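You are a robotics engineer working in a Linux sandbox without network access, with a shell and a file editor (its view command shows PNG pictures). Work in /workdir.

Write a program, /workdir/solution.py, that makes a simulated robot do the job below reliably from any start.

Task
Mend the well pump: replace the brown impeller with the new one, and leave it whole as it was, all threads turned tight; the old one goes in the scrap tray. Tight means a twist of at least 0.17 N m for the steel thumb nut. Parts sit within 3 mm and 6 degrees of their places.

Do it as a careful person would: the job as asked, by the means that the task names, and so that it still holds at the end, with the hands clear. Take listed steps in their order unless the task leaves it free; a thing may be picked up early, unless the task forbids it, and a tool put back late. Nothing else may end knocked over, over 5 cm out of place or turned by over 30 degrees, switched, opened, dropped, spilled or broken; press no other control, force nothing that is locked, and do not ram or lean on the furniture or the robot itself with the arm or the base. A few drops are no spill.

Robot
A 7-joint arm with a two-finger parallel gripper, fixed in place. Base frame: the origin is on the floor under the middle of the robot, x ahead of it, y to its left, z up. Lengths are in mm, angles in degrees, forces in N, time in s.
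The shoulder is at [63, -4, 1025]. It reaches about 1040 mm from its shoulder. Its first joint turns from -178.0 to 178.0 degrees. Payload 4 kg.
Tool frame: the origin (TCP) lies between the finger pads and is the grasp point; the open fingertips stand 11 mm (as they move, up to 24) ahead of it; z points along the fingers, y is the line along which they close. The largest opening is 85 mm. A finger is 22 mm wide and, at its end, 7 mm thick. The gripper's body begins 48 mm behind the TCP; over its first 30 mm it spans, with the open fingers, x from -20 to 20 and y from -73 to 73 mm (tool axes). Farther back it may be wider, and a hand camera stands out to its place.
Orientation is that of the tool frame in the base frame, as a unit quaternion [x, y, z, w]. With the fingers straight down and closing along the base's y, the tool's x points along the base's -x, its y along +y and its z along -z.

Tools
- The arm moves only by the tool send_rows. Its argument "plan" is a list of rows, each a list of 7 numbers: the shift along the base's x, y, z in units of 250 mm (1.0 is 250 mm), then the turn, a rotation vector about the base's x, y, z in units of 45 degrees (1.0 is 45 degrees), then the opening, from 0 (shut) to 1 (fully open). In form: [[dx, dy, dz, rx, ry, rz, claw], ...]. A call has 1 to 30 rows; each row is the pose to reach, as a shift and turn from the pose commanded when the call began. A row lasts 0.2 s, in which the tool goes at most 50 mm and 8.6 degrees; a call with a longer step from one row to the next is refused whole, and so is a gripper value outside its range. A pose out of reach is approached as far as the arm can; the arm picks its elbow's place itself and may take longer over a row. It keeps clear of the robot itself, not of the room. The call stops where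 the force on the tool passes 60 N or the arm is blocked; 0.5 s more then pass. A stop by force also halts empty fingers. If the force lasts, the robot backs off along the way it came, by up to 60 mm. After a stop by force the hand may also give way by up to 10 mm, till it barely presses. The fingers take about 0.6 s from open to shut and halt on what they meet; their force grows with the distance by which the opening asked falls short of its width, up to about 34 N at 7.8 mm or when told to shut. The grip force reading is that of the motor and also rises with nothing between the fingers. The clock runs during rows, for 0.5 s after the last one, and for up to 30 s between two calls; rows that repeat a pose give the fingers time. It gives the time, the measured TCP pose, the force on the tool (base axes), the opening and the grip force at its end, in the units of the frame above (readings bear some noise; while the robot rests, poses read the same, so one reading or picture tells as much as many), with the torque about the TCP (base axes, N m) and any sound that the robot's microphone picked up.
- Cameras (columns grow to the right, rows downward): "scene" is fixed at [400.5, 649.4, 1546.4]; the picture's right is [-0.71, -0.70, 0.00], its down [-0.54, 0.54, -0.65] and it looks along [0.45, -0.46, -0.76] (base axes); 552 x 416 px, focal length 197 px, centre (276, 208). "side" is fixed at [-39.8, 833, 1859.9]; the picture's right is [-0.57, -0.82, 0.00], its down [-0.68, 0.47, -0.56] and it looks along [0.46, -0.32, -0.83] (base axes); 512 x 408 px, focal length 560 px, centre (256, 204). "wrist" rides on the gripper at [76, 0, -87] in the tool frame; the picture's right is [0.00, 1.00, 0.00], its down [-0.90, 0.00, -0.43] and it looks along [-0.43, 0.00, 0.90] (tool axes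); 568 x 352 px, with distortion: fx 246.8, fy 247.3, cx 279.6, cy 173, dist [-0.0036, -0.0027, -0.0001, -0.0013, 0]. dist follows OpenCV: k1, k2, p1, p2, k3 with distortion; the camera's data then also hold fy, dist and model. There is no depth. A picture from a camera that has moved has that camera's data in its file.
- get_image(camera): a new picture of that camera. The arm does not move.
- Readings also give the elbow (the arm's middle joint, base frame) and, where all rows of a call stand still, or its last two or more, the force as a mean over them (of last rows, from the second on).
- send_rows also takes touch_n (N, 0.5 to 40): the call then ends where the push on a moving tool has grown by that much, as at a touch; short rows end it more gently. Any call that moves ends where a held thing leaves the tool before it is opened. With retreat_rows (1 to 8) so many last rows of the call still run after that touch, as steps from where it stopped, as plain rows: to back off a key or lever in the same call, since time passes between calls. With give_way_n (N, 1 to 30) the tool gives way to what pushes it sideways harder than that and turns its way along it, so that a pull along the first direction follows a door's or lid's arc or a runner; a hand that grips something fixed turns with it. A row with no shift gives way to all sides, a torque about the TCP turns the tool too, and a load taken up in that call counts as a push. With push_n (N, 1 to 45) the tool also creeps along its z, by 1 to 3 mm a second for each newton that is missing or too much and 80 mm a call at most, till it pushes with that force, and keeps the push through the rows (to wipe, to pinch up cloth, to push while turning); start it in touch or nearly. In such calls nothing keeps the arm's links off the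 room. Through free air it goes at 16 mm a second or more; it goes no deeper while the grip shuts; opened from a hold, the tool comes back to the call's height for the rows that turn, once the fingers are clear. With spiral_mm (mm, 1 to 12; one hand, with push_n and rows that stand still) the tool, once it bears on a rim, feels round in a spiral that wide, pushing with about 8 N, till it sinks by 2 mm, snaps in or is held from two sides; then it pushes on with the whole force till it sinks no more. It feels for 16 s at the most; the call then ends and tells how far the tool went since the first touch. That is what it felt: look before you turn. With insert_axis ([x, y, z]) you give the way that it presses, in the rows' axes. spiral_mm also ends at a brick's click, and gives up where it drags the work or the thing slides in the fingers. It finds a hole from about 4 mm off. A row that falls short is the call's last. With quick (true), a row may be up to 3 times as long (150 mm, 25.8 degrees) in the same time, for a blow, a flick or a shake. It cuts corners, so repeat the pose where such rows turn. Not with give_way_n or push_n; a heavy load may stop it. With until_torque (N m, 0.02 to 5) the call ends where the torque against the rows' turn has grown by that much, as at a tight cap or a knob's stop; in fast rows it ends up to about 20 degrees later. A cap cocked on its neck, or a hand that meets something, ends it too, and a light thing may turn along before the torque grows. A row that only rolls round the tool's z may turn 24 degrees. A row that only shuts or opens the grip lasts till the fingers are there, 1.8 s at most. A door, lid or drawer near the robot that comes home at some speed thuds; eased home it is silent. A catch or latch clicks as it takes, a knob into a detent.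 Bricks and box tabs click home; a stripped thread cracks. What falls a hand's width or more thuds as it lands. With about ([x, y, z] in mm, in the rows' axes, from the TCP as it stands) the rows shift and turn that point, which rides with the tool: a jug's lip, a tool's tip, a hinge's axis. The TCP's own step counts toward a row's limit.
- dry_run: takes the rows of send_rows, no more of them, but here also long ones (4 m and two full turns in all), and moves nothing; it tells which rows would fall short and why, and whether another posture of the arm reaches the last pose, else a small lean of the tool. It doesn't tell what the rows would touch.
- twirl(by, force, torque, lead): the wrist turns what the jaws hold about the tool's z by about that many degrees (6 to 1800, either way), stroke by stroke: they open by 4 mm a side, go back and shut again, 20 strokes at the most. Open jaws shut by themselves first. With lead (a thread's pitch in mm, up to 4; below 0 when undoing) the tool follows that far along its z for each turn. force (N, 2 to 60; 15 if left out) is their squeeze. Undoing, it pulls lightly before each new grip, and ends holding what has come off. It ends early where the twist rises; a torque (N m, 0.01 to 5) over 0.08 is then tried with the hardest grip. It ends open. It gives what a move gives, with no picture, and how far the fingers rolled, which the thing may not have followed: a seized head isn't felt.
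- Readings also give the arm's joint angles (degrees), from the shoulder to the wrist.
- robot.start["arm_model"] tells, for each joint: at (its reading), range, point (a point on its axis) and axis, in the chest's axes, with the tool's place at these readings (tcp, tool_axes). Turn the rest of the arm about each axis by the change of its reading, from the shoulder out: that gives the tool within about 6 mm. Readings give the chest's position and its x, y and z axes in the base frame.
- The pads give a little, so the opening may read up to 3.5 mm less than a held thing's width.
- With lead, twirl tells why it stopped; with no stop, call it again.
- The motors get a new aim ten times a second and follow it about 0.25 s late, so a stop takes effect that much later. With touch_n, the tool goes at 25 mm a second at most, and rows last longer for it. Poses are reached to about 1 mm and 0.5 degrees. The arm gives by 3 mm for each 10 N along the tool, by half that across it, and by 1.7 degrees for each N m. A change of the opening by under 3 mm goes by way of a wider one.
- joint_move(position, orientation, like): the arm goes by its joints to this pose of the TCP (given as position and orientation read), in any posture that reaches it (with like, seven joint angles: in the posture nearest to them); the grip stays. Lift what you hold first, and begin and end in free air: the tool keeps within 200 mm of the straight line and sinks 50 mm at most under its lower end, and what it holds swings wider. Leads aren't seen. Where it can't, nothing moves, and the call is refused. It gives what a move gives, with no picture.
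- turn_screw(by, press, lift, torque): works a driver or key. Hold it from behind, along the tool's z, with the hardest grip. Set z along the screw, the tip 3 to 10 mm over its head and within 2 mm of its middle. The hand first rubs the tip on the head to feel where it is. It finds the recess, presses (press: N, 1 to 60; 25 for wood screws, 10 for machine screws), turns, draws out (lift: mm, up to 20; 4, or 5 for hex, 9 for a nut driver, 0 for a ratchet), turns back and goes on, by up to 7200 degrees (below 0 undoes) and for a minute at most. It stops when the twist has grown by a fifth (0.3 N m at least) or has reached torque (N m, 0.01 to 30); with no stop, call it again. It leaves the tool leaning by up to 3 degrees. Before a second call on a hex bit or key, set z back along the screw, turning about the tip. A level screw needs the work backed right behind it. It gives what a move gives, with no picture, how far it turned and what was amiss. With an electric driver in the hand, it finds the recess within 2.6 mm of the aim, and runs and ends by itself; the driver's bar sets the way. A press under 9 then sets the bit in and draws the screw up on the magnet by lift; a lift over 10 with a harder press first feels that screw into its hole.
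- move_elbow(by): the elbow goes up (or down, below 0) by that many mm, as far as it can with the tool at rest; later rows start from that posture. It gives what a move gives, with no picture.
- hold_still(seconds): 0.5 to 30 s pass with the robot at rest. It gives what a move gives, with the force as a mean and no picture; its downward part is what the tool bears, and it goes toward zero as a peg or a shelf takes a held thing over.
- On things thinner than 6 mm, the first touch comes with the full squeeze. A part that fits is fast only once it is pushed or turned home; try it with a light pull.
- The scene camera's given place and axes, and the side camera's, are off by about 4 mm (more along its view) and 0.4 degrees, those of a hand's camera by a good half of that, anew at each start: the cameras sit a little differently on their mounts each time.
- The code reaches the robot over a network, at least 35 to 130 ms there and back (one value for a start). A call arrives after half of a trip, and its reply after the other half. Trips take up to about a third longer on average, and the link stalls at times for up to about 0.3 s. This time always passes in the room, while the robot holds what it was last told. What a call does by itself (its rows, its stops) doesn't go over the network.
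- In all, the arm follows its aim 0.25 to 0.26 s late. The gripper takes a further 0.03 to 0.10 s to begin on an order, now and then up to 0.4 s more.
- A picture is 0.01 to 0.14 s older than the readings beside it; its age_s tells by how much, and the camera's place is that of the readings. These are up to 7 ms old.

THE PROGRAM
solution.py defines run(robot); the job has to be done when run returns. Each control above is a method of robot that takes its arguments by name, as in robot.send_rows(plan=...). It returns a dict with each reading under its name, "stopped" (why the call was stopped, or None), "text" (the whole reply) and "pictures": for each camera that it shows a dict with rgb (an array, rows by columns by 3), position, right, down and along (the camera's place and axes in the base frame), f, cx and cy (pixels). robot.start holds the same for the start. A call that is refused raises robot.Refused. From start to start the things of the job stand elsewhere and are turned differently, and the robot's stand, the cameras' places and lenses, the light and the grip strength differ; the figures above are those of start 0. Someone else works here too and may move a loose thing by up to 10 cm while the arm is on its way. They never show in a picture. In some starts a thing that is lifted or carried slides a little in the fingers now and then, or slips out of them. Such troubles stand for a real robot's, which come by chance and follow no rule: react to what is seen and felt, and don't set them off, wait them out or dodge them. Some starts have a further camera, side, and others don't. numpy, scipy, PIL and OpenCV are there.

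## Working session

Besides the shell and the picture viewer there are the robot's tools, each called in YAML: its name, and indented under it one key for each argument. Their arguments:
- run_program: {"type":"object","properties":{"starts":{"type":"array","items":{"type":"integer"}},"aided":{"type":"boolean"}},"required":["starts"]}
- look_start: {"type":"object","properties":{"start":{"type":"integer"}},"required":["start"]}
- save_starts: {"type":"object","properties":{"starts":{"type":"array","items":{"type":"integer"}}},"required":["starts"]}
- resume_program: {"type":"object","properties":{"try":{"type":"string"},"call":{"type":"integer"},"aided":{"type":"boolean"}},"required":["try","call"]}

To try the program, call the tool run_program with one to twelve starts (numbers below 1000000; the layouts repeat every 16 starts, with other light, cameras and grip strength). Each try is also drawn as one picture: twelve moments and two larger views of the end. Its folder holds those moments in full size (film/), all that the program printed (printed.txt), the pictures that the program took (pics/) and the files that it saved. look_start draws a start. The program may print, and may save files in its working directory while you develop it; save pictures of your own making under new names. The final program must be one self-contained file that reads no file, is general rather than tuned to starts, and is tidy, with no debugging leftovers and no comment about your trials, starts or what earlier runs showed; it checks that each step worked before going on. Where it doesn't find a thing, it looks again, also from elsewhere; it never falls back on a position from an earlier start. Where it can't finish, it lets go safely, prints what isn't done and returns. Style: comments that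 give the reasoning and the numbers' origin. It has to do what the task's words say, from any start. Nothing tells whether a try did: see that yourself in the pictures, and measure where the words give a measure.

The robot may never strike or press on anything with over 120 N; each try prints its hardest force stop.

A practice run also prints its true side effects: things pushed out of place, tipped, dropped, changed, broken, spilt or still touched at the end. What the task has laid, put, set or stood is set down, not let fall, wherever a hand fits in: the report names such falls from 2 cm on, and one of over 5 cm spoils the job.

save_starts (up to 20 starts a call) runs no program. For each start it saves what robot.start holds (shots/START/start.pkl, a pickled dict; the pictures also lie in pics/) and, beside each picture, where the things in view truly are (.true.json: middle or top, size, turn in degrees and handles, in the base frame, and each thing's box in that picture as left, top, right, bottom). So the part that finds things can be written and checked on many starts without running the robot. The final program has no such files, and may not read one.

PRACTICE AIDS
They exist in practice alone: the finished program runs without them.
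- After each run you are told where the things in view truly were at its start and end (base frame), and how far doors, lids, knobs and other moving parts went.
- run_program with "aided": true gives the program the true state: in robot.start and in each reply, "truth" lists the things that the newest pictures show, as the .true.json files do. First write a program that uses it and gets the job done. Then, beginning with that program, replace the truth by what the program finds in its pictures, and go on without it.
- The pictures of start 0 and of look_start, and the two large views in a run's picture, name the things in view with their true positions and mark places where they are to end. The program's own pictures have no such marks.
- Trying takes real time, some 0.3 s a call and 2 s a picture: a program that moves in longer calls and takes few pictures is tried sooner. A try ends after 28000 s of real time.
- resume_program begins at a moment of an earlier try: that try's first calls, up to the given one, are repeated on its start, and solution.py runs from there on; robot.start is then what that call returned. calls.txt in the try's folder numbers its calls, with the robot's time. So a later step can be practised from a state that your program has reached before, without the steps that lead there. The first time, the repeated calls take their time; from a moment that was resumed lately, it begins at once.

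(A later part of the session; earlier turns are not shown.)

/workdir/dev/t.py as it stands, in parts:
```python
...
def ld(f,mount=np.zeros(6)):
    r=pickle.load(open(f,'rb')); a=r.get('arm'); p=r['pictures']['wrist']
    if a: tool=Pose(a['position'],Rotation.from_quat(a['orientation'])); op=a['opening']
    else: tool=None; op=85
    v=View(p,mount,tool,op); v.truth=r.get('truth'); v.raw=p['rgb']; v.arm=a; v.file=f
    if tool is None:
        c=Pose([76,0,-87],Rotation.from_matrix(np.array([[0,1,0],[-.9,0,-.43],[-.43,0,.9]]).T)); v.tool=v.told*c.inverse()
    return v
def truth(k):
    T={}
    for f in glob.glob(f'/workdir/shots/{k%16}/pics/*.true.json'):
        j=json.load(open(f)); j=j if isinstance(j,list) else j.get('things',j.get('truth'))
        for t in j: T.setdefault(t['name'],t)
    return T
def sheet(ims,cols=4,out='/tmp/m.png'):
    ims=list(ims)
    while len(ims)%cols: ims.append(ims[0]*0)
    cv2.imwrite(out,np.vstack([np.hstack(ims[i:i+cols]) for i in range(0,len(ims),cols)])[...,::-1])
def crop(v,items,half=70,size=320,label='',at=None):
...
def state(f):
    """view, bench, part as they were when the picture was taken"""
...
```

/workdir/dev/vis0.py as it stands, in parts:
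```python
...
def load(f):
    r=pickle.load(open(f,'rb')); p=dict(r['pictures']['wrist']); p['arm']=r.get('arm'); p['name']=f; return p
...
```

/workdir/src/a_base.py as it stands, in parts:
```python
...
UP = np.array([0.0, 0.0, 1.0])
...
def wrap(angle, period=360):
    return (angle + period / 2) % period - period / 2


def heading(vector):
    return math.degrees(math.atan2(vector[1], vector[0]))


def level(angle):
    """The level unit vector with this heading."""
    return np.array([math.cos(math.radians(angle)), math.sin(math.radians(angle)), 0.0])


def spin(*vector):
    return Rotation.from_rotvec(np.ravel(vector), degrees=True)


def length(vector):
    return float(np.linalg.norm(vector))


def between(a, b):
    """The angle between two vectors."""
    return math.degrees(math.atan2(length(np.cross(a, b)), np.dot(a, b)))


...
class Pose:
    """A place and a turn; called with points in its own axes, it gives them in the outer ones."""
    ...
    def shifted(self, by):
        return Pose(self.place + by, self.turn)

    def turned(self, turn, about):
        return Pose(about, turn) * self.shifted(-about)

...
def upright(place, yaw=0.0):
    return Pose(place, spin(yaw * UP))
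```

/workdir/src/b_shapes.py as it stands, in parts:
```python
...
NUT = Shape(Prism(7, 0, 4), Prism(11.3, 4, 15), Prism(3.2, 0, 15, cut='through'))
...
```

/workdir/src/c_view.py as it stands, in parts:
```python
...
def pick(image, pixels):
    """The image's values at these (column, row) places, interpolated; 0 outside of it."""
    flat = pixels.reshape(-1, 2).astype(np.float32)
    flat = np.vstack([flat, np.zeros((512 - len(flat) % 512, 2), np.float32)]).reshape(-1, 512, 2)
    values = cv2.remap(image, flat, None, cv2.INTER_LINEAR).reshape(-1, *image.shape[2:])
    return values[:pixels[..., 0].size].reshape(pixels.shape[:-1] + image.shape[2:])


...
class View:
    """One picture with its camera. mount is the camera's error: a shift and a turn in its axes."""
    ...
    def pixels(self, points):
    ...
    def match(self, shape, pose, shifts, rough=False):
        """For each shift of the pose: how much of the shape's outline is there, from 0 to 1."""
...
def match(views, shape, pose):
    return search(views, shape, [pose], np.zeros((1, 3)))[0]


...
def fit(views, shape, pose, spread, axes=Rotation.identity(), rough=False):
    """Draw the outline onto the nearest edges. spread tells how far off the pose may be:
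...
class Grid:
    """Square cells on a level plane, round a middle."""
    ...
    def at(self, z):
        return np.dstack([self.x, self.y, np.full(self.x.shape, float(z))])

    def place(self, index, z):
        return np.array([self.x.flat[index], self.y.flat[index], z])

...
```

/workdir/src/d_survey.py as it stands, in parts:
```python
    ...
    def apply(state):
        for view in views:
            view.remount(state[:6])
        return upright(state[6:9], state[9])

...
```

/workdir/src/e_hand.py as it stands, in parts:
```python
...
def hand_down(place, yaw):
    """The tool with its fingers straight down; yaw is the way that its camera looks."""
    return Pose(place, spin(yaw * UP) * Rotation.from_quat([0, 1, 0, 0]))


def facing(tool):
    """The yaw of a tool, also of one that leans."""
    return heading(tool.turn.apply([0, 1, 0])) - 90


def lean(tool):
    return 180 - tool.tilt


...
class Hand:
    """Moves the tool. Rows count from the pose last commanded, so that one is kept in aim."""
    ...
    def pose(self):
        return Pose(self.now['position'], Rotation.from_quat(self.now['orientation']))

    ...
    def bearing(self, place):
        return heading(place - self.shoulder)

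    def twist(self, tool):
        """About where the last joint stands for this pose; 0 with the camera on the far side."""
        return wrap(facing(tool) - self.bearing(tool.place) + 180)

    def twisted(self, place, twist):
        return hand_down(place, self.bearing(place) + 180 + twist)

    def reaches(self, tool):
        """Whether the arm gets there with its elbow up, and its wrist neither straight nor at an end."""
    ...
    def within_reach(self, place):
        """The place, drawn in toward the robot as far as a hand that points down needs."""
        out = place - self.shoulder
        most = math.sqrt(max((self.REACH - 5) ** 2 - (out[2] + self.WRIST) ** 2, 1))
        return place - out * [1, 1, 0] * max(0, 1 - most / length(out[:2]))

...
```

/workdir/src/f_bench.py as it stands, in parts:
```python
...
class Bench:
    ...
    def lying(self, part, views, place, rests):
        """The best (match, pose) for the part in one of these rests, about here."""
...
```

View /workdir/runs/016_start25/film.png

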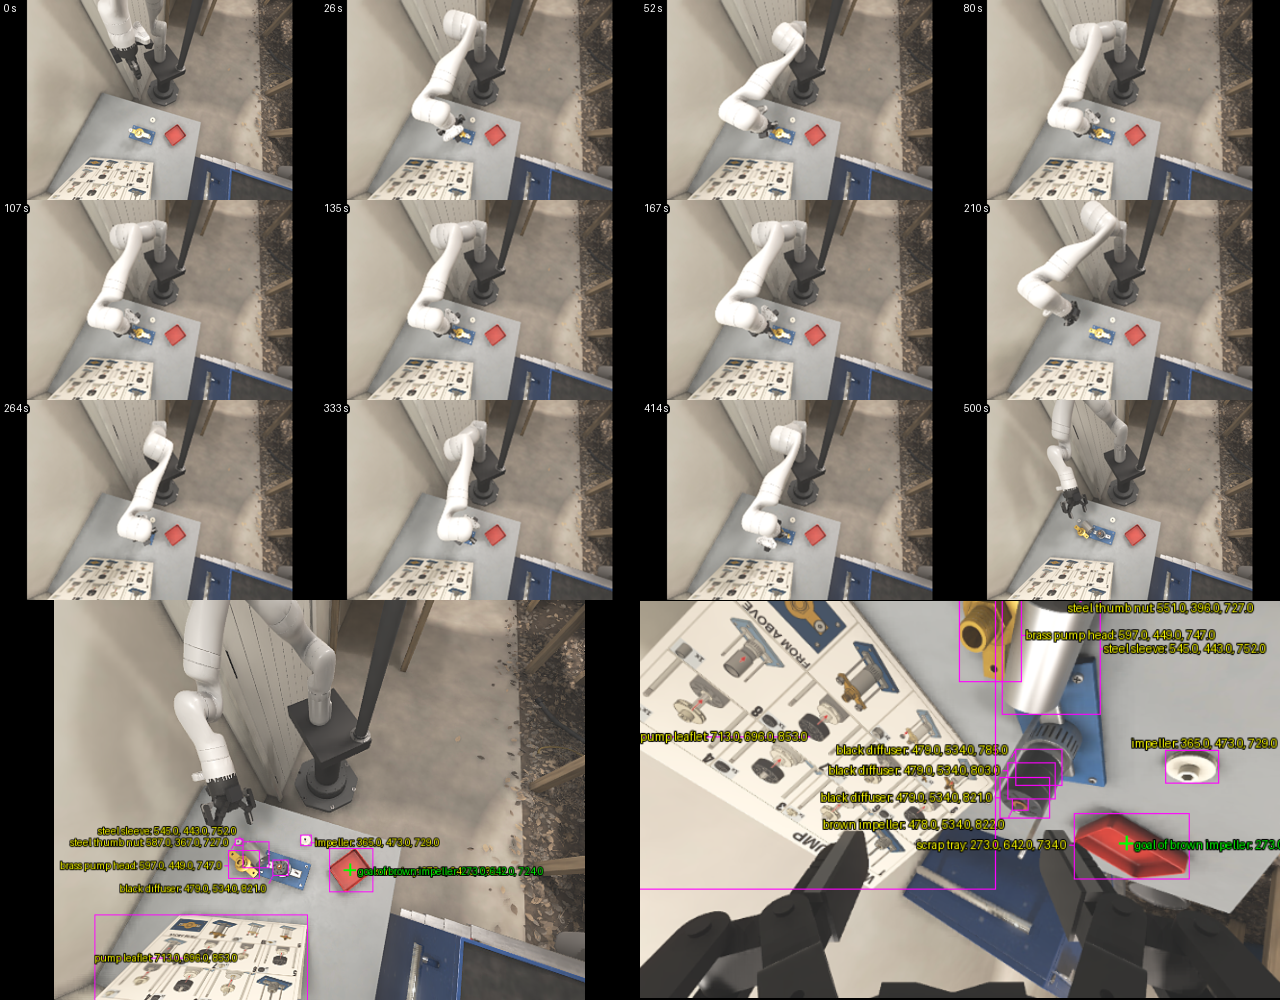

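```bash
cd /workdir && tail -5 runs/016_start25/calls.txt | cut -c1-300; cat > /tmp/t37.py <<'E'
import pickle,glob,numpy as np
np.set_printoptions(suppress=True,precision=0,linewidth=200)
for r in ('016_start22','016_start25'):
    for f in sorted(glob.glob(f'runs/{r}/0*.pkl')):
        d=pickle.load(open(f,'rb')); a=d['arm']; print(f.split('/')[-1][:22].ljust(23),np.array(a['position']),np.array(a['elbow']),np.array(a['joint angles']))
E
python /tmp/t37.py
```

```text
219 492.0 s send_rows
220 495.3 s send_rows
221 497.4 s send_rows
222 498.4 s send_rows
223 499.4 s send_rows
000_find_pump_.pkl      [ 396.  542. 1051.] [ 240.  283. 1279.] [ 58.  53.   2.  22.  -1. 105. 114.]
001_find_pump_.pkl      [ 511.  451. 1050.] [ 275.  260. 1279.] [  51.   52.   31.   25.  -25.  105. -107.]
002_survey_.pkl         [463. 557. 930.] [ 253.  325. 1211.] [  60.   64.   35.   24.  -31.   96. -129.]
003_survey_.pkl         [442. 530. 930.] [ 233.  295. 1268.] [ 61.  54.  21.  43. -17.  85. -40.]
004_survey_.pkl         [480. 499. 930.] [ 274.  262. 1277.] [51. 54.  5. 43. -4. 84. 49.]
005_survey_.pkl         [501. 527. 929.] [ 315.  277. 1212.] [ 48.  63. -10.  23.   9.  94. 135.]
006_touch_height_.pkl   [514. 497. 932.] [ 315.  255. 1242.] [ 46.  59.  -8.  32.   7.  90. 135.]
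007_take_nut.pkl        [514. 498. 925.] [ 267.  295. 1233.] [  56.   60.   33.   34.  -28.   91. -141.]
008_vantages_nut.pkl    [ 509.  415. 1041.] [ 297.  185. 1322.] [ 39.  46. -12.  39.   8.  96. 116.]
009_close_views_nut.pk  [523. 429. 923.] [ 313.  204. 1292.] [40. 51. -7. 51.  5. 79. 89.]
010_close_views_nut.pk  [569. 374. 924.] [ 285.  249. 1282.] [ 49.  52.  33.  52. -26.  81. -78.]
011_confirm_nut.pkl     [547. 402. 924.] [ 276.  247. 1288.] [ 50.  51.  28.  52. -22.  80. -58.]
012_confirm_nut.pkl     [546. 401. 792.] [ 290.  275. 1243.] [ 51.  59.  27.  62. -25.  64. -55.]
013_check_hold_nut.pkl  [430. 438. 935.] [ 171.  276. 1322.] [  69.   45.   41.   68.  -28.   76. -116.]
014_take_nut.pkl        [441. 570. 924.] [ 230.  337. 1211.] [  64.   63.   40.   27.  -35.   95. -141.]
015_check_hold_nut.pkl  [394. 473. 933.] [ 279.  190. 1329.] [ 43.  44. -25.  66.  18.  73. 123.]
016_take_head.pkl       [477. 534. 922.] [ 286.  285. 1237.] [52. 60.  3. 31. -3. 90. -6.]
017_check_hold_head.pk  [609. 377. 930.] [ 347.  205. 1253.] [ 36.  57.   7.  36.  -6.  88. -13.]
018_take_sleeve.pkl     [478. 534. 890.] [ 302.  276. 1234.] [50. 60. -7. 36.  6. 83. 50.]
019_vantages_sleeve.pk  [ 440.  466. 1040.] [ 253.  212. 1331.] [49. 43. -6. 44.  4. 93. 43.]
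020_close_views_sleeve  [417. 444. 901.] [ 275.  189. 1330.] [ 42.  43. -17.  71.  12.  67.  83.]
021_close_views_sleeve  [468. 397. 900.] [ 216.  254. 1325.] [ 60.  44.  30.  72. -22.  69. -76.]
022_confirm_sleeve.pkl  [442. 433. 900.] [ 186.  279. 1309.] [  67.   46.   38.   71.  -28.   71. -109.]
023_confirm_sleeve.pkl  [441. 433. 845.] [ 195.  295. 1294.] [  66.   50.   36.   75.  -30.   64. -107.]
024_check_hold_sleeve.  [441. 427. 964.] [ 178.  268. 1329.] [  67.   43.   40.   65.  -26.   80. -117.]
025_take_diffuser.pkl   [478. 535. 883.] [ 294.  280. 1232.] [51. 60. -3. 37.  3. 83. 52.]
026_check_hold_diffuse  [538. 343. 910.] [ 288.  181. 1324.] [39. 44.  8. 66. -6. 70. 19.]
027_take_impeller.pkl   [478. 533. 890.] [ 298.  280. 1235.] [50. 60. -5. 36.  4. 84. 52.]
028_close_views_impell  [449. 553. 901.] [ 286.  286. 1235.] [52. 60. -9. 34.  8. 86. 90.]
029_close_views_impell  [505. 510. 902.] [ 279.  294. 1234.] [ 54.  60.  19.  36. -17.  86. -86.]
030_vantages_impeller.  [ 426.  528. 1040.] [ 244.  286. 1278.] [ 59.  53.  18.  24. -15. 104. -88.]
031_close_views_impell  [439. 481. 902.] [ 222.  274. 1303.] [ 61.  49.  21.  60. -16.  74. -81.]
032_close_views_impell  [380. 523. 901.] [ 280.  237. 1297.] [ 49.  50. -22.  59.  18.  74.  82.]
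033_confirm_impeller.p  [415. 504. 903.] [ 294.  227. 1293.] [ 46.  50. -22.  58.  17.  75.  83.]
034_confirm_impeller.p  [386. 509. 796.] [  98.  325. 1284.] [  84.   51.   32.   87.  -12.   34. -116.]
035_check_hold_impelle  [366. 411. 919.] [ 156.  224. 1364.] [ 68.  35.  25.  84. -15.  64. -95.]
036_vantages_impeller.  [ 399.  362. 1038.] [ 152.  172. 1398.] [  64.   27.   29.   75.  -13.   81. -100.]
037_close_views_impell  [408. 370. 900.] [ 186.  211. 1367.] [ 61.  35.  23.  87. -15.  60. -78.]
038_close_views_impell  [355. 414. 902.] [ 261.  154. 1363.] [ 39.  37. -26.  86.  18.  61.  76.]
039_confirm_impeller.p  [386. 392. 902.] [ 269.  142. 1362.] [ 35.  37. -26.  85.  18.  61.  77.]
000_find_pump_.pkl      [ 385.  540. 1050.] [ 231.  273. 1296.] [ 59.  50.  -1.  28.   0. 102. 113.]
001_find_pump_.pkl      [ 502.  450. 1050.] [ 261.  260. 1283.] [  53.   52.   34.   28.  -27.  105. -105.]
002_survey_.pkl         [466. 558. 919.] [ 254.  325. 1204.] [  60.   64.   34.   24.  -30.   95. -130.]
003_survey_.pkl         [443. 531. 919.] [ 230.  301. 1262.] [ 61.  55.  22.  43. -18.  84. -39.]
004_survey_.pkl         [482. 500. 919.] [ 275.  264. 1270.] [52. 54.  6. 44. -4. 82. 49.]
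005_survey_.pkl         [505. 528. 919.] [ 315.  277. 1214.] [ 48.  64. -10.  24.   8.  93. 135.]
006_touch_height_.pkl   [514. 497. 932.] [ 315.  250. 1242.] [ 46.  59.  -8.  32.   6.  90. 135.]
007_take_nut.pkl        [513. 497. 925.] [ 265.  298. 1232.] [  56.   59.   34.   35.  -29.   90. -140.]
008_check_hold_nut.pkl  [549. 402. 935.] [ 331.  180. 1292.] [ 35.  51. -12.  49.  10.  81. 130.]
009_vantages_nut.pkl    [ 512.  416. 1040.] [ 297.  187. 1318.] [ 39.  46. -11.  39.   8.  95. 116.]
010_close_views_nut.pk  [528. 427. 922.] [ 310.  209. 1291.] [41. 50. -4. 51.  3. 79. 90.]
011_close_views_nut.pk  [572. 373. 923.] [ 288.  247. 1279.] [ 49.  52.  34.  52. -26.  82. -78.]
012_confirm_nut.pkl     [550. 400. 922.] [ 276.  256. 1279.] [ 51.  52.  32.  52. -25.  82. -76.]
013_confirm_nut.pkl     [551. 401. 794.] [ 291.  285. 1230.] [ 52.  60.  31.  60. -29.  66. -73.]
014_check_hold_nut.pkl  [550. 402. 934.] [ 278.  251. 1286.] [ 50.  52.  30.  50. -24.  83. -63.]
015_take_nut.pkl        [441. 570. 925.] [ 231.  331. 1212.] [  64.   63.   37.   27.  -33.   95. -142.]
016_check_hold_nut.pkl  [444. 425. 932.] [ 297.  163. 1332.] [ 35.  43. -25.  68.  18.  72. 123.]
017_vantages_nut.pkl    [ 400.  433. 1039.] [ 256.  156. 1365.] [ 40.  37. -26.  59.  15.  87. 110.]
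018_close_views_nut.pk  [418. 443. 922.] [ 270.  186. 1338.] [ 42.  42. -17.  70.  12.  70.  84.]
019_close_views_nut.pk  [471. 399. 923.] [ 218.  242. 1329.] [ 58.  43.  28.  70. -20.  72. -78.]
020_confirm_nut.pkl     [446. 423. 923.] [ 209.  243. 1333.] [ 59.  42.  24.  69. -17.  72. -66.]
021_confirm_nut.pkl     [447. 423. 792.] [ 237.  282. 1286.] [ 59.  52.  22.  78. -22.  55. -62.]
022_check_hold_nut.pkl  [587. 366. 935.] [ 304.  228. 1279.] [ 44.  52.  26.  47. -21.  84. -65.]
023_take_head.pkl       [478. 534. 923.] [ 277.  289. 1237.] [54. 59.  9. 32. -8. 89. -4.]
024_check_hold_head.pk  [587. 440. 929.] [ 338.  246. 1218.] [ 42.  62.  13.  25. -12.  94. -12.]
025_take_sleeve.pkl     [478. 534. 889.] [ 289.  284. 1234.] [52. 60. -0. 36.  0. 84. 53.]
026_vantages_sleeve.pk  [ 563.  398. 1041.] [ 328.  204. 1280.] [ 39.  53.   1.  24.  -1. 103.  47.]
027_close_views_sleeve  [502. 451. 902.] [ 304.  224. 1289.] [43. 51. -7. 53.  6. 76. 89.]
028_close_views_sleeve  [549. 400. 901.] [ 271.  263. 1273.] [ 52.  53.  34.  54. -27.  79. -77.]
029_close_views_sleeve  [533. 436. 900.] [ 266.  278. 1265.] [ 54.  55.  33.  51. -27.  80. -78.]
030_close_views_sleeve  [484. 483. 900.] [ 294.  239. 1279.] [46. 53. -6. 50.  4. 77. 90.]
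031_confirm_sleeve.pkl  [544. 442. 902.] [ 324.  221. 1263.] [41. 55. -4. 45.  4. 80. 90.]
```

```bash
cd /workdir && cat > /tmp/t38.py <<'E'
exec(open('/workdir/dev/t.py').read())
ims=[]
for k in range(16):
    s=pickle.load(open(f'/workdir/shots/{k}/start.pkl','rb')); T=truth(k)
    sl=[t for n,t in T.items() if 'sleeve' in n][0]; c=np.array(sl['centre'],float); c[2]=0
    H=Hand(type('R',(),{'start':s})); sh=H.shoulder*[1,1,0]
    pic=s['pictures'].get('side') or s['pictures']['scene']; v=View(pic)
    g=Grid([0,0],640,4); b=heading(c-sh)
    P=upright(sh,b+180)(g.at(0))
    im=pick(np.asarray(pic['rgb'])[...,:3].copy(),v.pixels(P)).copy()
    im=np.clip((im.astype(float)-60)*1.7,0,255).astype(np.uint8)
    for r in (200,400,600): cv2.circle(im,(160,160),int(r/4),(0,255,0),1)
    cv2.circle(im,(160,160),2,(255,0,0),2); cv2.circle(im,(160,160-int(length(c-sh)/4)),2,(255,0,0),2)
    cv2.putText(im,f"{k} start twist bearing {wrap(H.bearing(H.pose.place)-b):.0f}",(3,12),0,.45,(255,255,0)); ims.append(im)
sheet(ims,4)
E
python /tmp/t38.py
```

```text
(no output)
```

View /tmp/m.png

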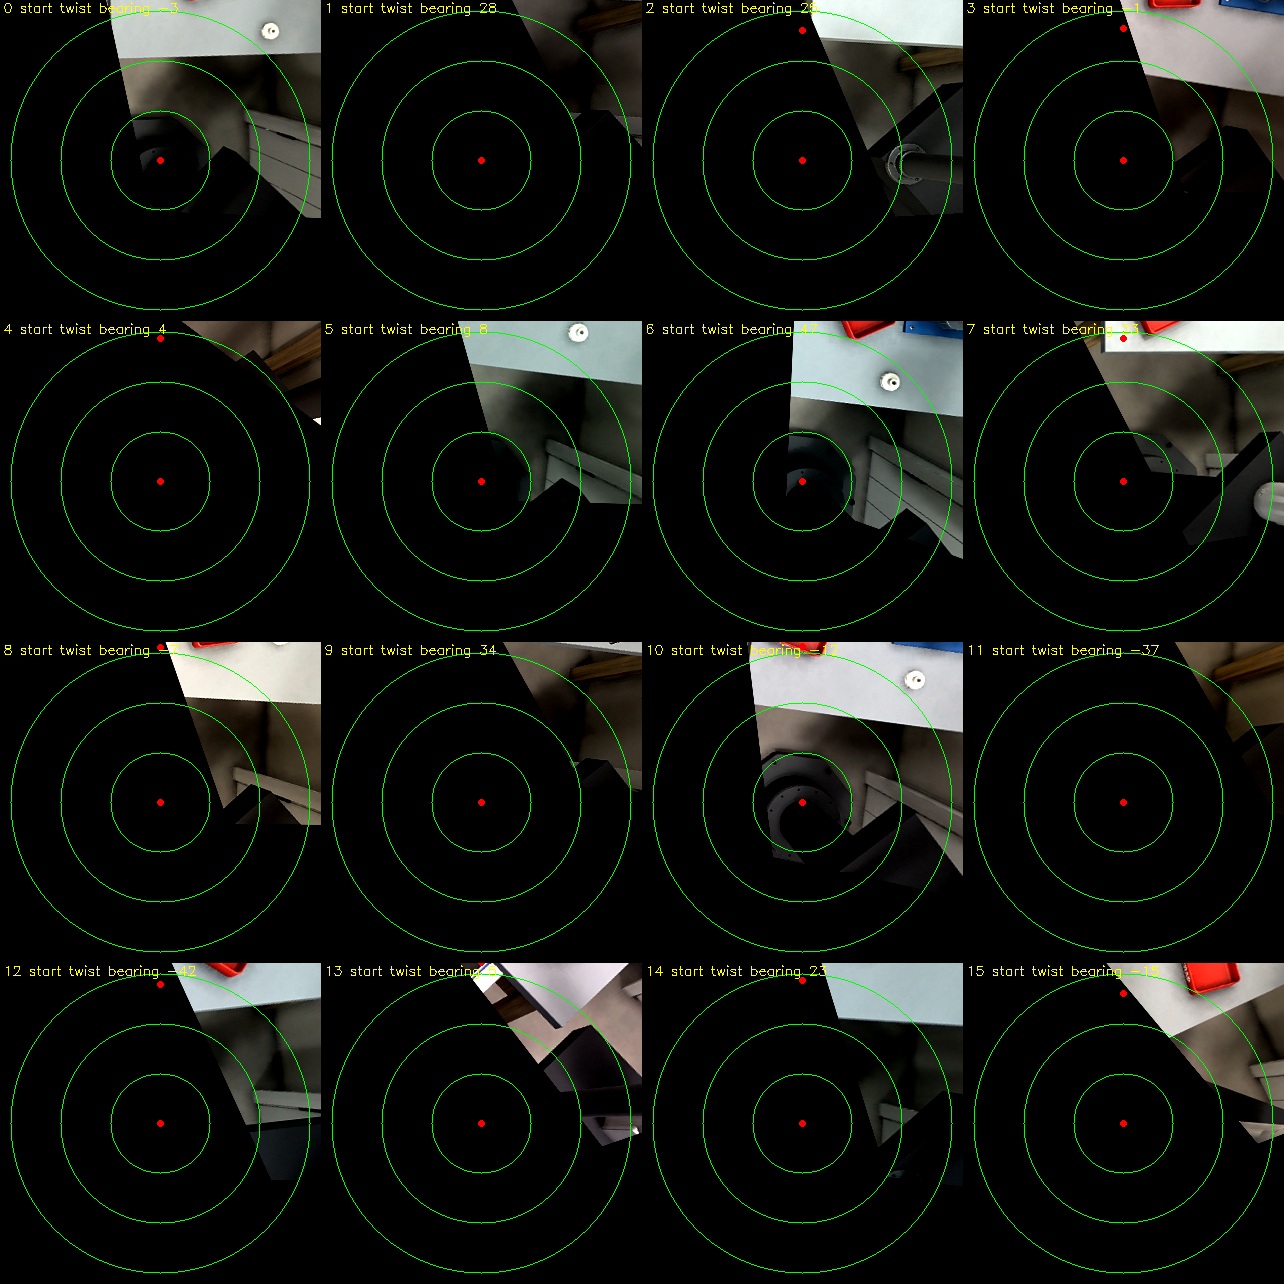

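```bash
cd /workdir && cat > /tmp/t39.py <<'E'
exec(open('/workdir/dev/t.py').read())
s=pickle.load(open('shots/9/start.pkl','rb')); M=s['arm_model']; print({k:np.round(v,1).tolist() for k,v in M.items()})
C=np.array(s['chest position']); P=np.array(M['point'],float); A=np.array(M['axis'],float); q0=np.array(M['at'],float)
def fk(q):
    T=Pose([0,0,0]); pts=[];ax=[]
    for p,a,d in zip(P,A,q-q0):
        pts.append(T(p)); ax.append(T.turn.apply(a)); T=T*Pose([0,0,0]).turned(spin(a*d),p)
    tool=T*Pose(M['tcp'],Rotation.from_matrix(np.array(M['tool_axes']).T))
    return tool.shifted(C),np.array(pts)+C,np.array(ax)
def go(q,goal,turn=None,n=40):
    st=fk(q)[0]; rv=(goal.turn*st.turn.inv()).as_rotvec(degrees=True) if turn is None else turn*UP
    for t in np.arange(1,n+1)/n:
        g=Pose(st.place+(goal.place-st.place)*t,spin(rv*t)*st.turn)
        for _ in range(2):
            tool,pts,ax=fk(q); J=np.r_[np.cross(ax,tool.place-pts).T/1000,ax.T]
            e=np.r_[(g.place-tool.place)/1000,(g.turn*tool.turn.inv()).as_rotvec()]
            q=q+np.degrees(np.linalg.pinv(J)@e)
    return q
def tp(a): return Pose(a['position'],Rotation.from_quat(a['orientation']))
fs=sorted(glob.glob('runs/016_start25/0*.pkl')); arms=[pickle.load(open(f,'rb'))['arm'] for f in fs]
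rb=type('R',(),{'start':s}); H=Hand(rb)
for a,b in list(zip(arms,arms[1:]))[:14]:
    turn=H.twist(tp(b))-H.twist(tp(a))+wrap(H.bearing(tp(b).place)-H.bearing(tp(a).place))
    q=go(np.array(a['joint angles']),tp(b),turn); print(np.round(q),np.round(b['joint angles']))
a=arms[-1]; q=np.array(a['joint angles']); g=hand_down([536.3,381.5,902],-256.6)
q=go(q,g,H.twist(g)-H.twist(tp(a))+wrap(H.bearing(g.place)-H.bearing(tp(a).place))); print(q,fk(q)[1][3])
for L in (15,30,47):
    qq=go(q,Pose(g.place,g.turn*spin(0,L,0))); print(L,qq,fk(qq)[1][3],fk(qq)[1][5])
    qq=go(q,Pose(g.place,g.turn*spin(0,-L,0))); print(-L,qq,fk(qq)[1][3],fk(qq)[1][5])
E
python /tmp/t39.py
```

```text
Traceback (most recent call last):
  File "/tmp/t39.py", line 2, in <module>
    s=pickle.load(open('shots/9/start.pkl','rb')); M=s['arm_model']; print({k:np.round(v,1).tolist() for k,v in M.items()})
                                                                              ~~~~~~~~^^^^^
numpy._core._exceptions._UFuncOutputCastingError: Cannot cast ufunc 'multiply' output from dtype('float64') to dtype('bool') with casting rule 'same_kind'
```

```bash
cd /workdir && sed -i 's/print({k:np.round(v,1).tolist() for k,v in M.items()})/print(M)/' /tmp/t39.py && python /tmp/t39.py
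```

```text
{'at': [90.18, 19.43, 6.04, 79.19, -1.97, 81.48, 95.92], 'range': [[-175.0, 175.0], [-126.0, 126.0], [-175.0, 175.0], [2.0, 145.0], [-175.0, 175.0], [-117.0, 117.0], [-175.0, 175.0]], 'point': [[60.0, 0.0, -128.4], [65.4, 0.0, 0.0], [71.5, 70.0, 198.4], [65.0, 140.6, 396.6], [79.5, 346.3, 365.5], [89.9, 450.5, 349.8], [89.9, 450.5, 182.3]], 'axis': [[0.0, 0.0, 1.0], [-1.0, -0.0032, 0.0], [0.0011, -0.3327, -0.943], [-0.9948, 0.096, -0.035], [-0.1002, -0.9839, 0.1481], [-0.9949, 0.1011, -0.0009], [-0.0009, 0.0001, 1.0]], 'slides': [False, False, False, False, False, False, False], 'tcp': [90.0, 450.5, 40.3], 'tool_axes': [[-1.0, -0.0021, -0.0009], [-0.0021, 1.0, -0.0001], [0.0009, -0.0001, -1.0]]}
[  53.   51.   34.   28.  -27.  104. -105.] [  53.   52.   34.   28.  -27.  105. -105.]
[  60.   65.   35.   23.  -31.   96. -130.] [  60.   64.   34.   24.  -30.   95. -130.]
[ 61.  55.  21.  43. -17.  84. -39.] [ 61.  55.  22.  43. -18.  84. -39.]
[52. 54.  5. 43. -4. 82. 49.] [52. 54.  6. 44. -4. 82. 49.]
[ 48.  64.  -8.  24.   7.  92. 135.] [ 48.  64. -10.  24.   8.  93. 135.]
[ 45.  59. -10.  32.   8.  89. 135.] [ 46.  59.  -8.  32.   6.  90. 135.]
[  56.   60.   36.   34.  -30.   92. -140.] [  56.   59.   34.   35.  -29.   90. -140.]
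[ 34.  51. -16.  49.  12.  81. 129.] [ 35.  51. -12.  49.  10.  81. 130.]
[ 39.  46. -10.  38.   7.  96. 117.] [ 39.  46. -11.  39.   8.  95. 116.]
[40. 50. -5. 51.  4. 78. 90.] [41. 50. -4. 51.  3. 79. 90.]
[ 49.  53.  35.  51. -28.  83. -78.] [ 49.  52.  34.  52. -26.  82. -78.]
[ 51.  52.  33.  52. -26.  82. -76.] [ 51.  52.  32.  52. -25.  82. -76.]
[ 52.  60.  30.  61. -28.  66. -73.] [ 52.  60.  31.  60. -29.  66. -73.]
[ 50.  52.  30.  50. -24.  83. -64.] [ 50.  52.  30.  50. -24.  83. -63.]
[ 55.52  51.22  39.55  61.15 -30.65  77.13 -97.22] [ 252.87  268.48 1285.21]
15 [  60.35   58.27   44.65   49.53  -22.47   87.06 -105.63] [ 244.58  309.38 1242.3 ] [ 517.81  459.32 1200.98]
-15 [ 47.75  46.54  32.97  70.52 -40.84  70.24 -85.75] [ 271.78  223.38 1311.76] [ 554.89  303.46 1200.92]
30 [  61.66   67.39   48.56   34.08  -16.01  100.25 -111.23] [ 251.95  339.82 1182.18] [ 500.53  531.96 1170.09]
-30 [ 37.79  45.09  25.32  77.44 -52.69  67.76 -71.95] [ 300.76  178.92 1319.97] [ 572.15  230.86 1169.98]
47 [  56.89   81.04   55.41    5.02  -12.87  122.22 -114.57] [ 294.39  344.28 1085.22] [ 480.93  595.81 1113.19]
-47 [ 26.29  47.69  16.82  82.37 -65.82  70.52 -56.08] [ 342.66  133.2  1306.72] [ 588.7   161.23 1113.01]
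```

```bash
cd /workdir && cat > solution.py <<'E'
import pickle
def run(robot):
    s = robot.start
    print(s['position'], s['orientation'], s['elbow'], s['joint angles'])
    for c in ('scene', 'side'):
        r = robot.get_image(camera=c); pickle.dump(r, open(c + '.pkl', 'wb'))
    for k in range(3):
        r = robot.move_elbow(by=40); print(r['text'])
E
```

```text
(no output)
```

resume_program:
  try: "016_start25"
  call: 220
  aided: true

```text
start 25: the program ran to its end; ended at 494 s after 5 calls; force stops 0; side effects: none; picture: runs/017_start25/film.png
truly, at the start (base frame, mm): impeller middle [365.0, 473.0, 729.0], turned -96.0 degrees; steel sleeve middle [477.0, 534.0, 803.0], turned -45.0 degrees; brass pump head middle [477.0, 534.0, 859.0], turned -45.0 degrees; steel thumb nut middle [441.0, 571.0, 860.0], turned -45.0 degrees; steel thumb nut middle [514.0, 497.0, 860.0], turned -45.0 degrees; scrap tray top [273.0, 642.0, 724.0], turned -173.0 degrees
truly, at the end (base frame, mm): black diffuser middle [479.0, 534.0, 785.0], turned -45.0 degrees; black diffuser middle [479.0, 534.0, 803.0], turned -45.0 degrees; impeller middle [365.0, 473.0, 729.0], turned -96.0 degrees; black diffuser middle [479.0, 534.0, 821.0], turned -45.0 degrees; steel sleeve middle [561.0, 392.0, 746.0], turned -34.0 degrees; brass pump head middle [599.0, 450.0, 747.0], turned -64.0 degrees; steel thumb nut middle [437.0, 392.0, 727.0], turned 166.0 degrees; steel thumb nut middle [535.0, 449.0, 727.0], turned 141.0 degrees; brown impeller middle [478.0, 534.0, 822.0], turned -46.0 degrees; scrap tray top [273.0, 642.0, 724.0], turned -173.0 degrees; pump leaflet middle [713.0, 696.0, 853.0], turned -32.0 degrees; scrap tray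 middle [273.0, 642.0, 734.0], turned -173.0 degrees
[536.7, 381.1, 898.9] [0.776, -0.5, -0.102, -0.372] [323.4, 26.5, 1354.2] [6.6, 39.3, -23.7, 104.7, -69.0, 20.5, -24.5]
time: 491.8
position: [536.8, 380.9, 898.0]
orientation: [0.775, -0.5, -0.102, -0.372]
ft_force: [-0.2, 0.9, 0.2]
ft_torque: [0.0, 0.02, 0.01]
opening: 68.5
grip_force: 0.0
joint angles: [10.0, 38.3, -18.5, 104.9, -73.2, 23.4, -21.7]
elbow: [315.7, 40.1, 1356.6]
out of reach, approached as far as the arm can: row 1
chest position: [-0.1, 0.1, 1024.7]
chest axes: [[1.0, 0.0, 0.0], [0.0, 1.0, 0.0], [0.0, 0.0, 1.0]]
stops so far: 1
time: 493.2
position: [536.6, 381.1, 898.2]
orientation: [0.776, -0.5, -0.102, -0.372]
ft_force: [-1.3, 0.6, -0.5]
ft_torque: [-0.01, -0.01, 0.03]
opening: 68.5
grip_force: 0.2
joint angles: [19.9, 36.7, -3.8, 105.3, -80.9, 31.4, -17.8]
elbow: [297.5, 80.3, 1363.3]
out of reach, approached as far as the arm can: row 1
chest position: [-0.1, 0.1, 1024.7]
chest axes: [[1.0, 0.0, 0.0], [0.0, 1.0, 0.0], [0.0, 0.0, 1.0]]
stops so far: 1
time: 494.1
position: [536.7, 381.0, 898.1]
orientation: [0.775, -0.5, -0.102, -0.372]
ft_force: [-0.5, 0.7, -0.1]
ft_torque: [0.0, -0.01, 0.04]
opening: 68.5
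grip_force: 0.0
joint angles: [19.8, 36.7, -3.9, 105.3, -80.9, 31.4, -17.8]
elbow: [297.5, 80.3, 1363.3]
out of reach, approached as far as the arm can: row 1
chest position: [-0.1, 0.1, 1024.7]
chest axes: [[1.0, 0.0, 0.0], [0.0, 1.0, 0.0], [0.0, 0.0, 1.0]]
stops so far: 1
```

```bash
cd /workdir && cat > dev/arm.py <<'E'
s0=pickle.load(open('/workdir/shots/9/start.pkl','rb')); M=s0['arm_model']
C=np.array(s0['chest position']); PP=np.array(M['point'],float); AA=np.array(M['axis'],float); q0=np.array(M['at'],float); TA=np.array(M['tool_axes']).T
def fk(q):
    R=np.eye(3); t=np.zeros(3); pts=[];ax=[]
    for p,a,d in zip(PP,AA,np.radians(q-q0)):
        pts.append(R@p+t); ax.append(R@a); r=cv2.Rodrigues(a*d)[0]; t=t+R@(p-r@p); R=R@r
    return R@M['tcp']+t+C,R@TA,np.array(pts)+C,np.array(ax)
def go(q,goal,turn=None,n=14):
    p0,R0,_,_=fk(q); rv=cv2.Rodrigues(goal.turn.as_matrix()@R0.T)[0].ravel() if turn is None else np.radians(turn)*UP; out=[]
    for t in np.arange(1,n+1)/n:
        gp=p0+(goal.place-p0)*t; gR=cv2.Rodrigues(rv*t)[0]@R0
        for _ in range(2):
            p,R,pts,ax=fk(q); J=np.r_[np.cross(ax,p-pts).T/1000,ax.T]
            e=np.r_[(gp-p)/1000,cv2.Rodrigues(gR@R.T)[0].ravel()]
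            q=q+np.degrees(J.T@np.linalg.solve(J@J.T+1e-5*np.eye(6),e))
        out.append(np.r_[pts[3],q])
    return q,np.array(out)
E
cat > /tmp/t40.py <<'E'
exec(open('/workdir/dev/t.py').read()); exec(open('/workdir/dev/arm.py').read())
H=Hand(type('R',(),{'start':s0})); sh=H.shoulder; rng=np.random.default_rng(0); rows=[]
qa=np.array([54,59,7,32,-6,89,-4.]); b0=52.4
while len(rows)<2500:
    D=rng.uniform(540,680); place=sh+D*level(b0)+rng.uniform(-190,100)*level(b0)+rng.uniform(-350,350)*level(b0+90); place[2]=755
    tw=rng.uniform(-150,150); g=H.twisted(place,tw); L=rng.uniform(-60,60)*(rng.random()<0.85); g=Pose(place,g.turn*spin(rng.uniform(-15,15)*(rng.random()<0.3),L,0))
    hov=g*Pose(-45*UP)
    if lean(g)>61 or not(H.reaches(g) and H.reaches(hov.shifted(80*UP))): continue
    top=Pose([*hov.place[:2],905],g.turn); v=hand_down(H.within_reach(top.place),facing(g))
    if not H.reaches(top): continue
    q,o1=go(qa,v,H.twist(v)+4+wrap(H.bearing(v.place)-b0),20); q,o2=go(q,top); q,o3=go(q,hov,n=6); q,o4=go(q,g,n=3); o=np.vstack([o2,o3,o4])
    e=o[:,:3]-sh; lat=e@level(b0+90); ah=e@level(b0)
    # clearance of the upper arm from a door edge on either side
    cl=min(min(np.hypot(np.abs(lat)*t-245,np.maximum(ah*t-180,0)).min() for t in (.6,.8,1)),999)
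    w=g([0,0,-310])-sh; out=w; span=length(out); dip=math.acos((span**2+315**2-421**2)/(2*span*315)); fore=spin(math.degrees(dip)*level(heading(out)+90)).apply(out/span)
    rows.append((lean(g),abs(wrap(heading(w)-b0)),between(fore,g.axis),cl,np.abs(o[:,9]).max(),np.abs(o[:,8]).max(),np.abs(o[:,7]).max(),abs(w@level(b0+90)),length(w[:2]),length(fk(q)[0]-g.place)))
a=np.array(rows); np.save('/tmp/arm.npy',a)
for l0,l1 in ((0,5),(5,20),(20,35),(35,48),(48,61)):
    m=(a[:,0]>=l0)&(a[:,0]<l1); print(l0,l1,m.sum(),' '.join(f'{b}:{a[m&(a[:,1]<b),3].min():.0f}' for b in range(10,46,5)), '| bend>40', ' '.join(f'{b}:{a[m&(a[:,1]<b)&(a[:,2]>40),3].min():.0f}' for b in range(10,46,5)))
print('max j7,j6,j5',a[:,4:7].max(0),'miss',a[:,9].max())
E
python /tmp/t40.py
```

```text
0 5 630 10:149 15:136 20:100 25:76 30:53 35:47 40:24 45:21 | bend>40 10:164 15:136 20:100 25:86 30:53 35:50 40:24 45:24
5 20 719 10:131 15:103 20:93 25:64 30:41 35:33 40:3 45:1 | bend>40 10:131 15:108 20:93 25:64 30:41 35:33 40:3 45:1
20 35 505 10:103 15:64 20:64 25:3 30:3 35:1 40:0 45:0 | bend>40 10:103 15:64 20:64 25:28 30:19 35:1 40:0 45:0
35 48 381 10:14 15:14 20:11 25:9 30:2 35:1 40:1 45:0 | bend>40 10:14 15:14 20:14 25:9 30:6 35:4 40:1 45:0
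48 61 265 10:67 15:39 20:17 25:2 30:2 35:1 40:1 45:1 | bend>40 10:67 15:48 20:17 25:2 30:2 35:1 40:1 45:1
max j7,j6,j5 [145.62 113.24 132.06] miss 0.004786843044951001
```

```bash
cd /workdir && ls runs/016_start21 | sed -n 44,72p | tr '\n' ' '; cat > /tmp/t41.py <<'E'
exec(open('/workdir/dev/t.py').read())
ims=[]
def g(n,r='016_start21'): return glob.glob(f'runs/{r}/{n:03d}_*.pkl')[0]
for r,ns,at in (('016_start21',(46,47,48,49),[374.4,424,720.2]),('016_start21',(66,67,68,69),[333.6,523,720.2]),('016_start25',(10,11,12,13),[551.2,400.3,720.2])):
    S=[state(g(n,r)) for n in ns]; B,part=S[1][1:]; V=[s[0] for s in S]; at=np.array(at)
    print()
    for rest in ((0,0),(180,0)):
        s,p=B.lying(part,V[:2],at,[rest]); print(rest,round(s,2),p(NUT.middle),round(p.tilt),[round(match([v],NUT,p),2) for v in V], round(match(V,NUT,fit(V,NUT,p,[1,1,0,0,0,0])),2))
        if rest[0]==(180 if '21' in r else 0):
            for v in V: ims.append(crop(v,[],half=22 if v is not V[3] else 33,size=260,at=p(NUT.middle)))
            
sheet(ims,4)
E
python /tmp/t41.py
```

```text
043_close_views_nut.pkl 044_close_views_nut.pkl 045_vantages_nut.pkl 046_close_views_nut.pkl 047_close_views_nut.pkl 048_confirm_nut.pkl 049_confirm_nut.pkl 050_check_hold_nut.pkl 051_check_hold_nut.pkl 052_confirm_nut.pkl 053_confirm_nut.pkl 054_check_hold_nut.pkl 055_close_views_nut.pkl 056_close_views_nut.pkl 057_confirm_nut.pkl 058_confirm_nut.pkl 059_check_hold_nut.pkl 060_confirm_nut.pkl 061_confirm_nut.pkl 062_check_hold_nut.pkl 063_close_views_nut.pkl 064_close_views_nut.pkl 065_vantages_nut.pkl 066_close_views_nut.pkl 067_close_views_nut.pkl 068_confirm_nut.pkl 069_confirm_nut.pkl 070_check_hold_nut.pkl calls.txt 
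(0, 0) 0.64 [375.36 423.53 727.7 ] 0 [np.float64(0.69), np.float64(0.59), np.float64(0.47), np.float64(0.43)] 0.55
(180, 0) 0.64 [374.49 423.95 727.7 ] 180 [np.float64(0.62), np.float64(0.66), np.float64(0.61), np.float64(0.54)] 0.6

(0, 0) 0.64 [333.67 523.04 727.7 ] 0 [np.float64(0.68), np.float64(0.6), np.float64(0.58), np.float64(0.41)] 0.58
(180, 0) 0.63 [333.25 523.16 727.7 ] 180 [np.float64(0.62), np.float64(0.64), np.float64(0.64), np.float64(0.58)] 0.62

(0, 0) 0.7 [551.25 400.33 727.6 ] 0 [np.float64(0.7), np.float64(0.7), np.float64(0.77), np.float64(0.57)] 0.68
(180, 0) 0.51 [551.3  400.32 727.6 ] 180 [np.float64(0.5), np.float64(0.53), np.float64(0.53), np.float64(0.36)] 0.49
```

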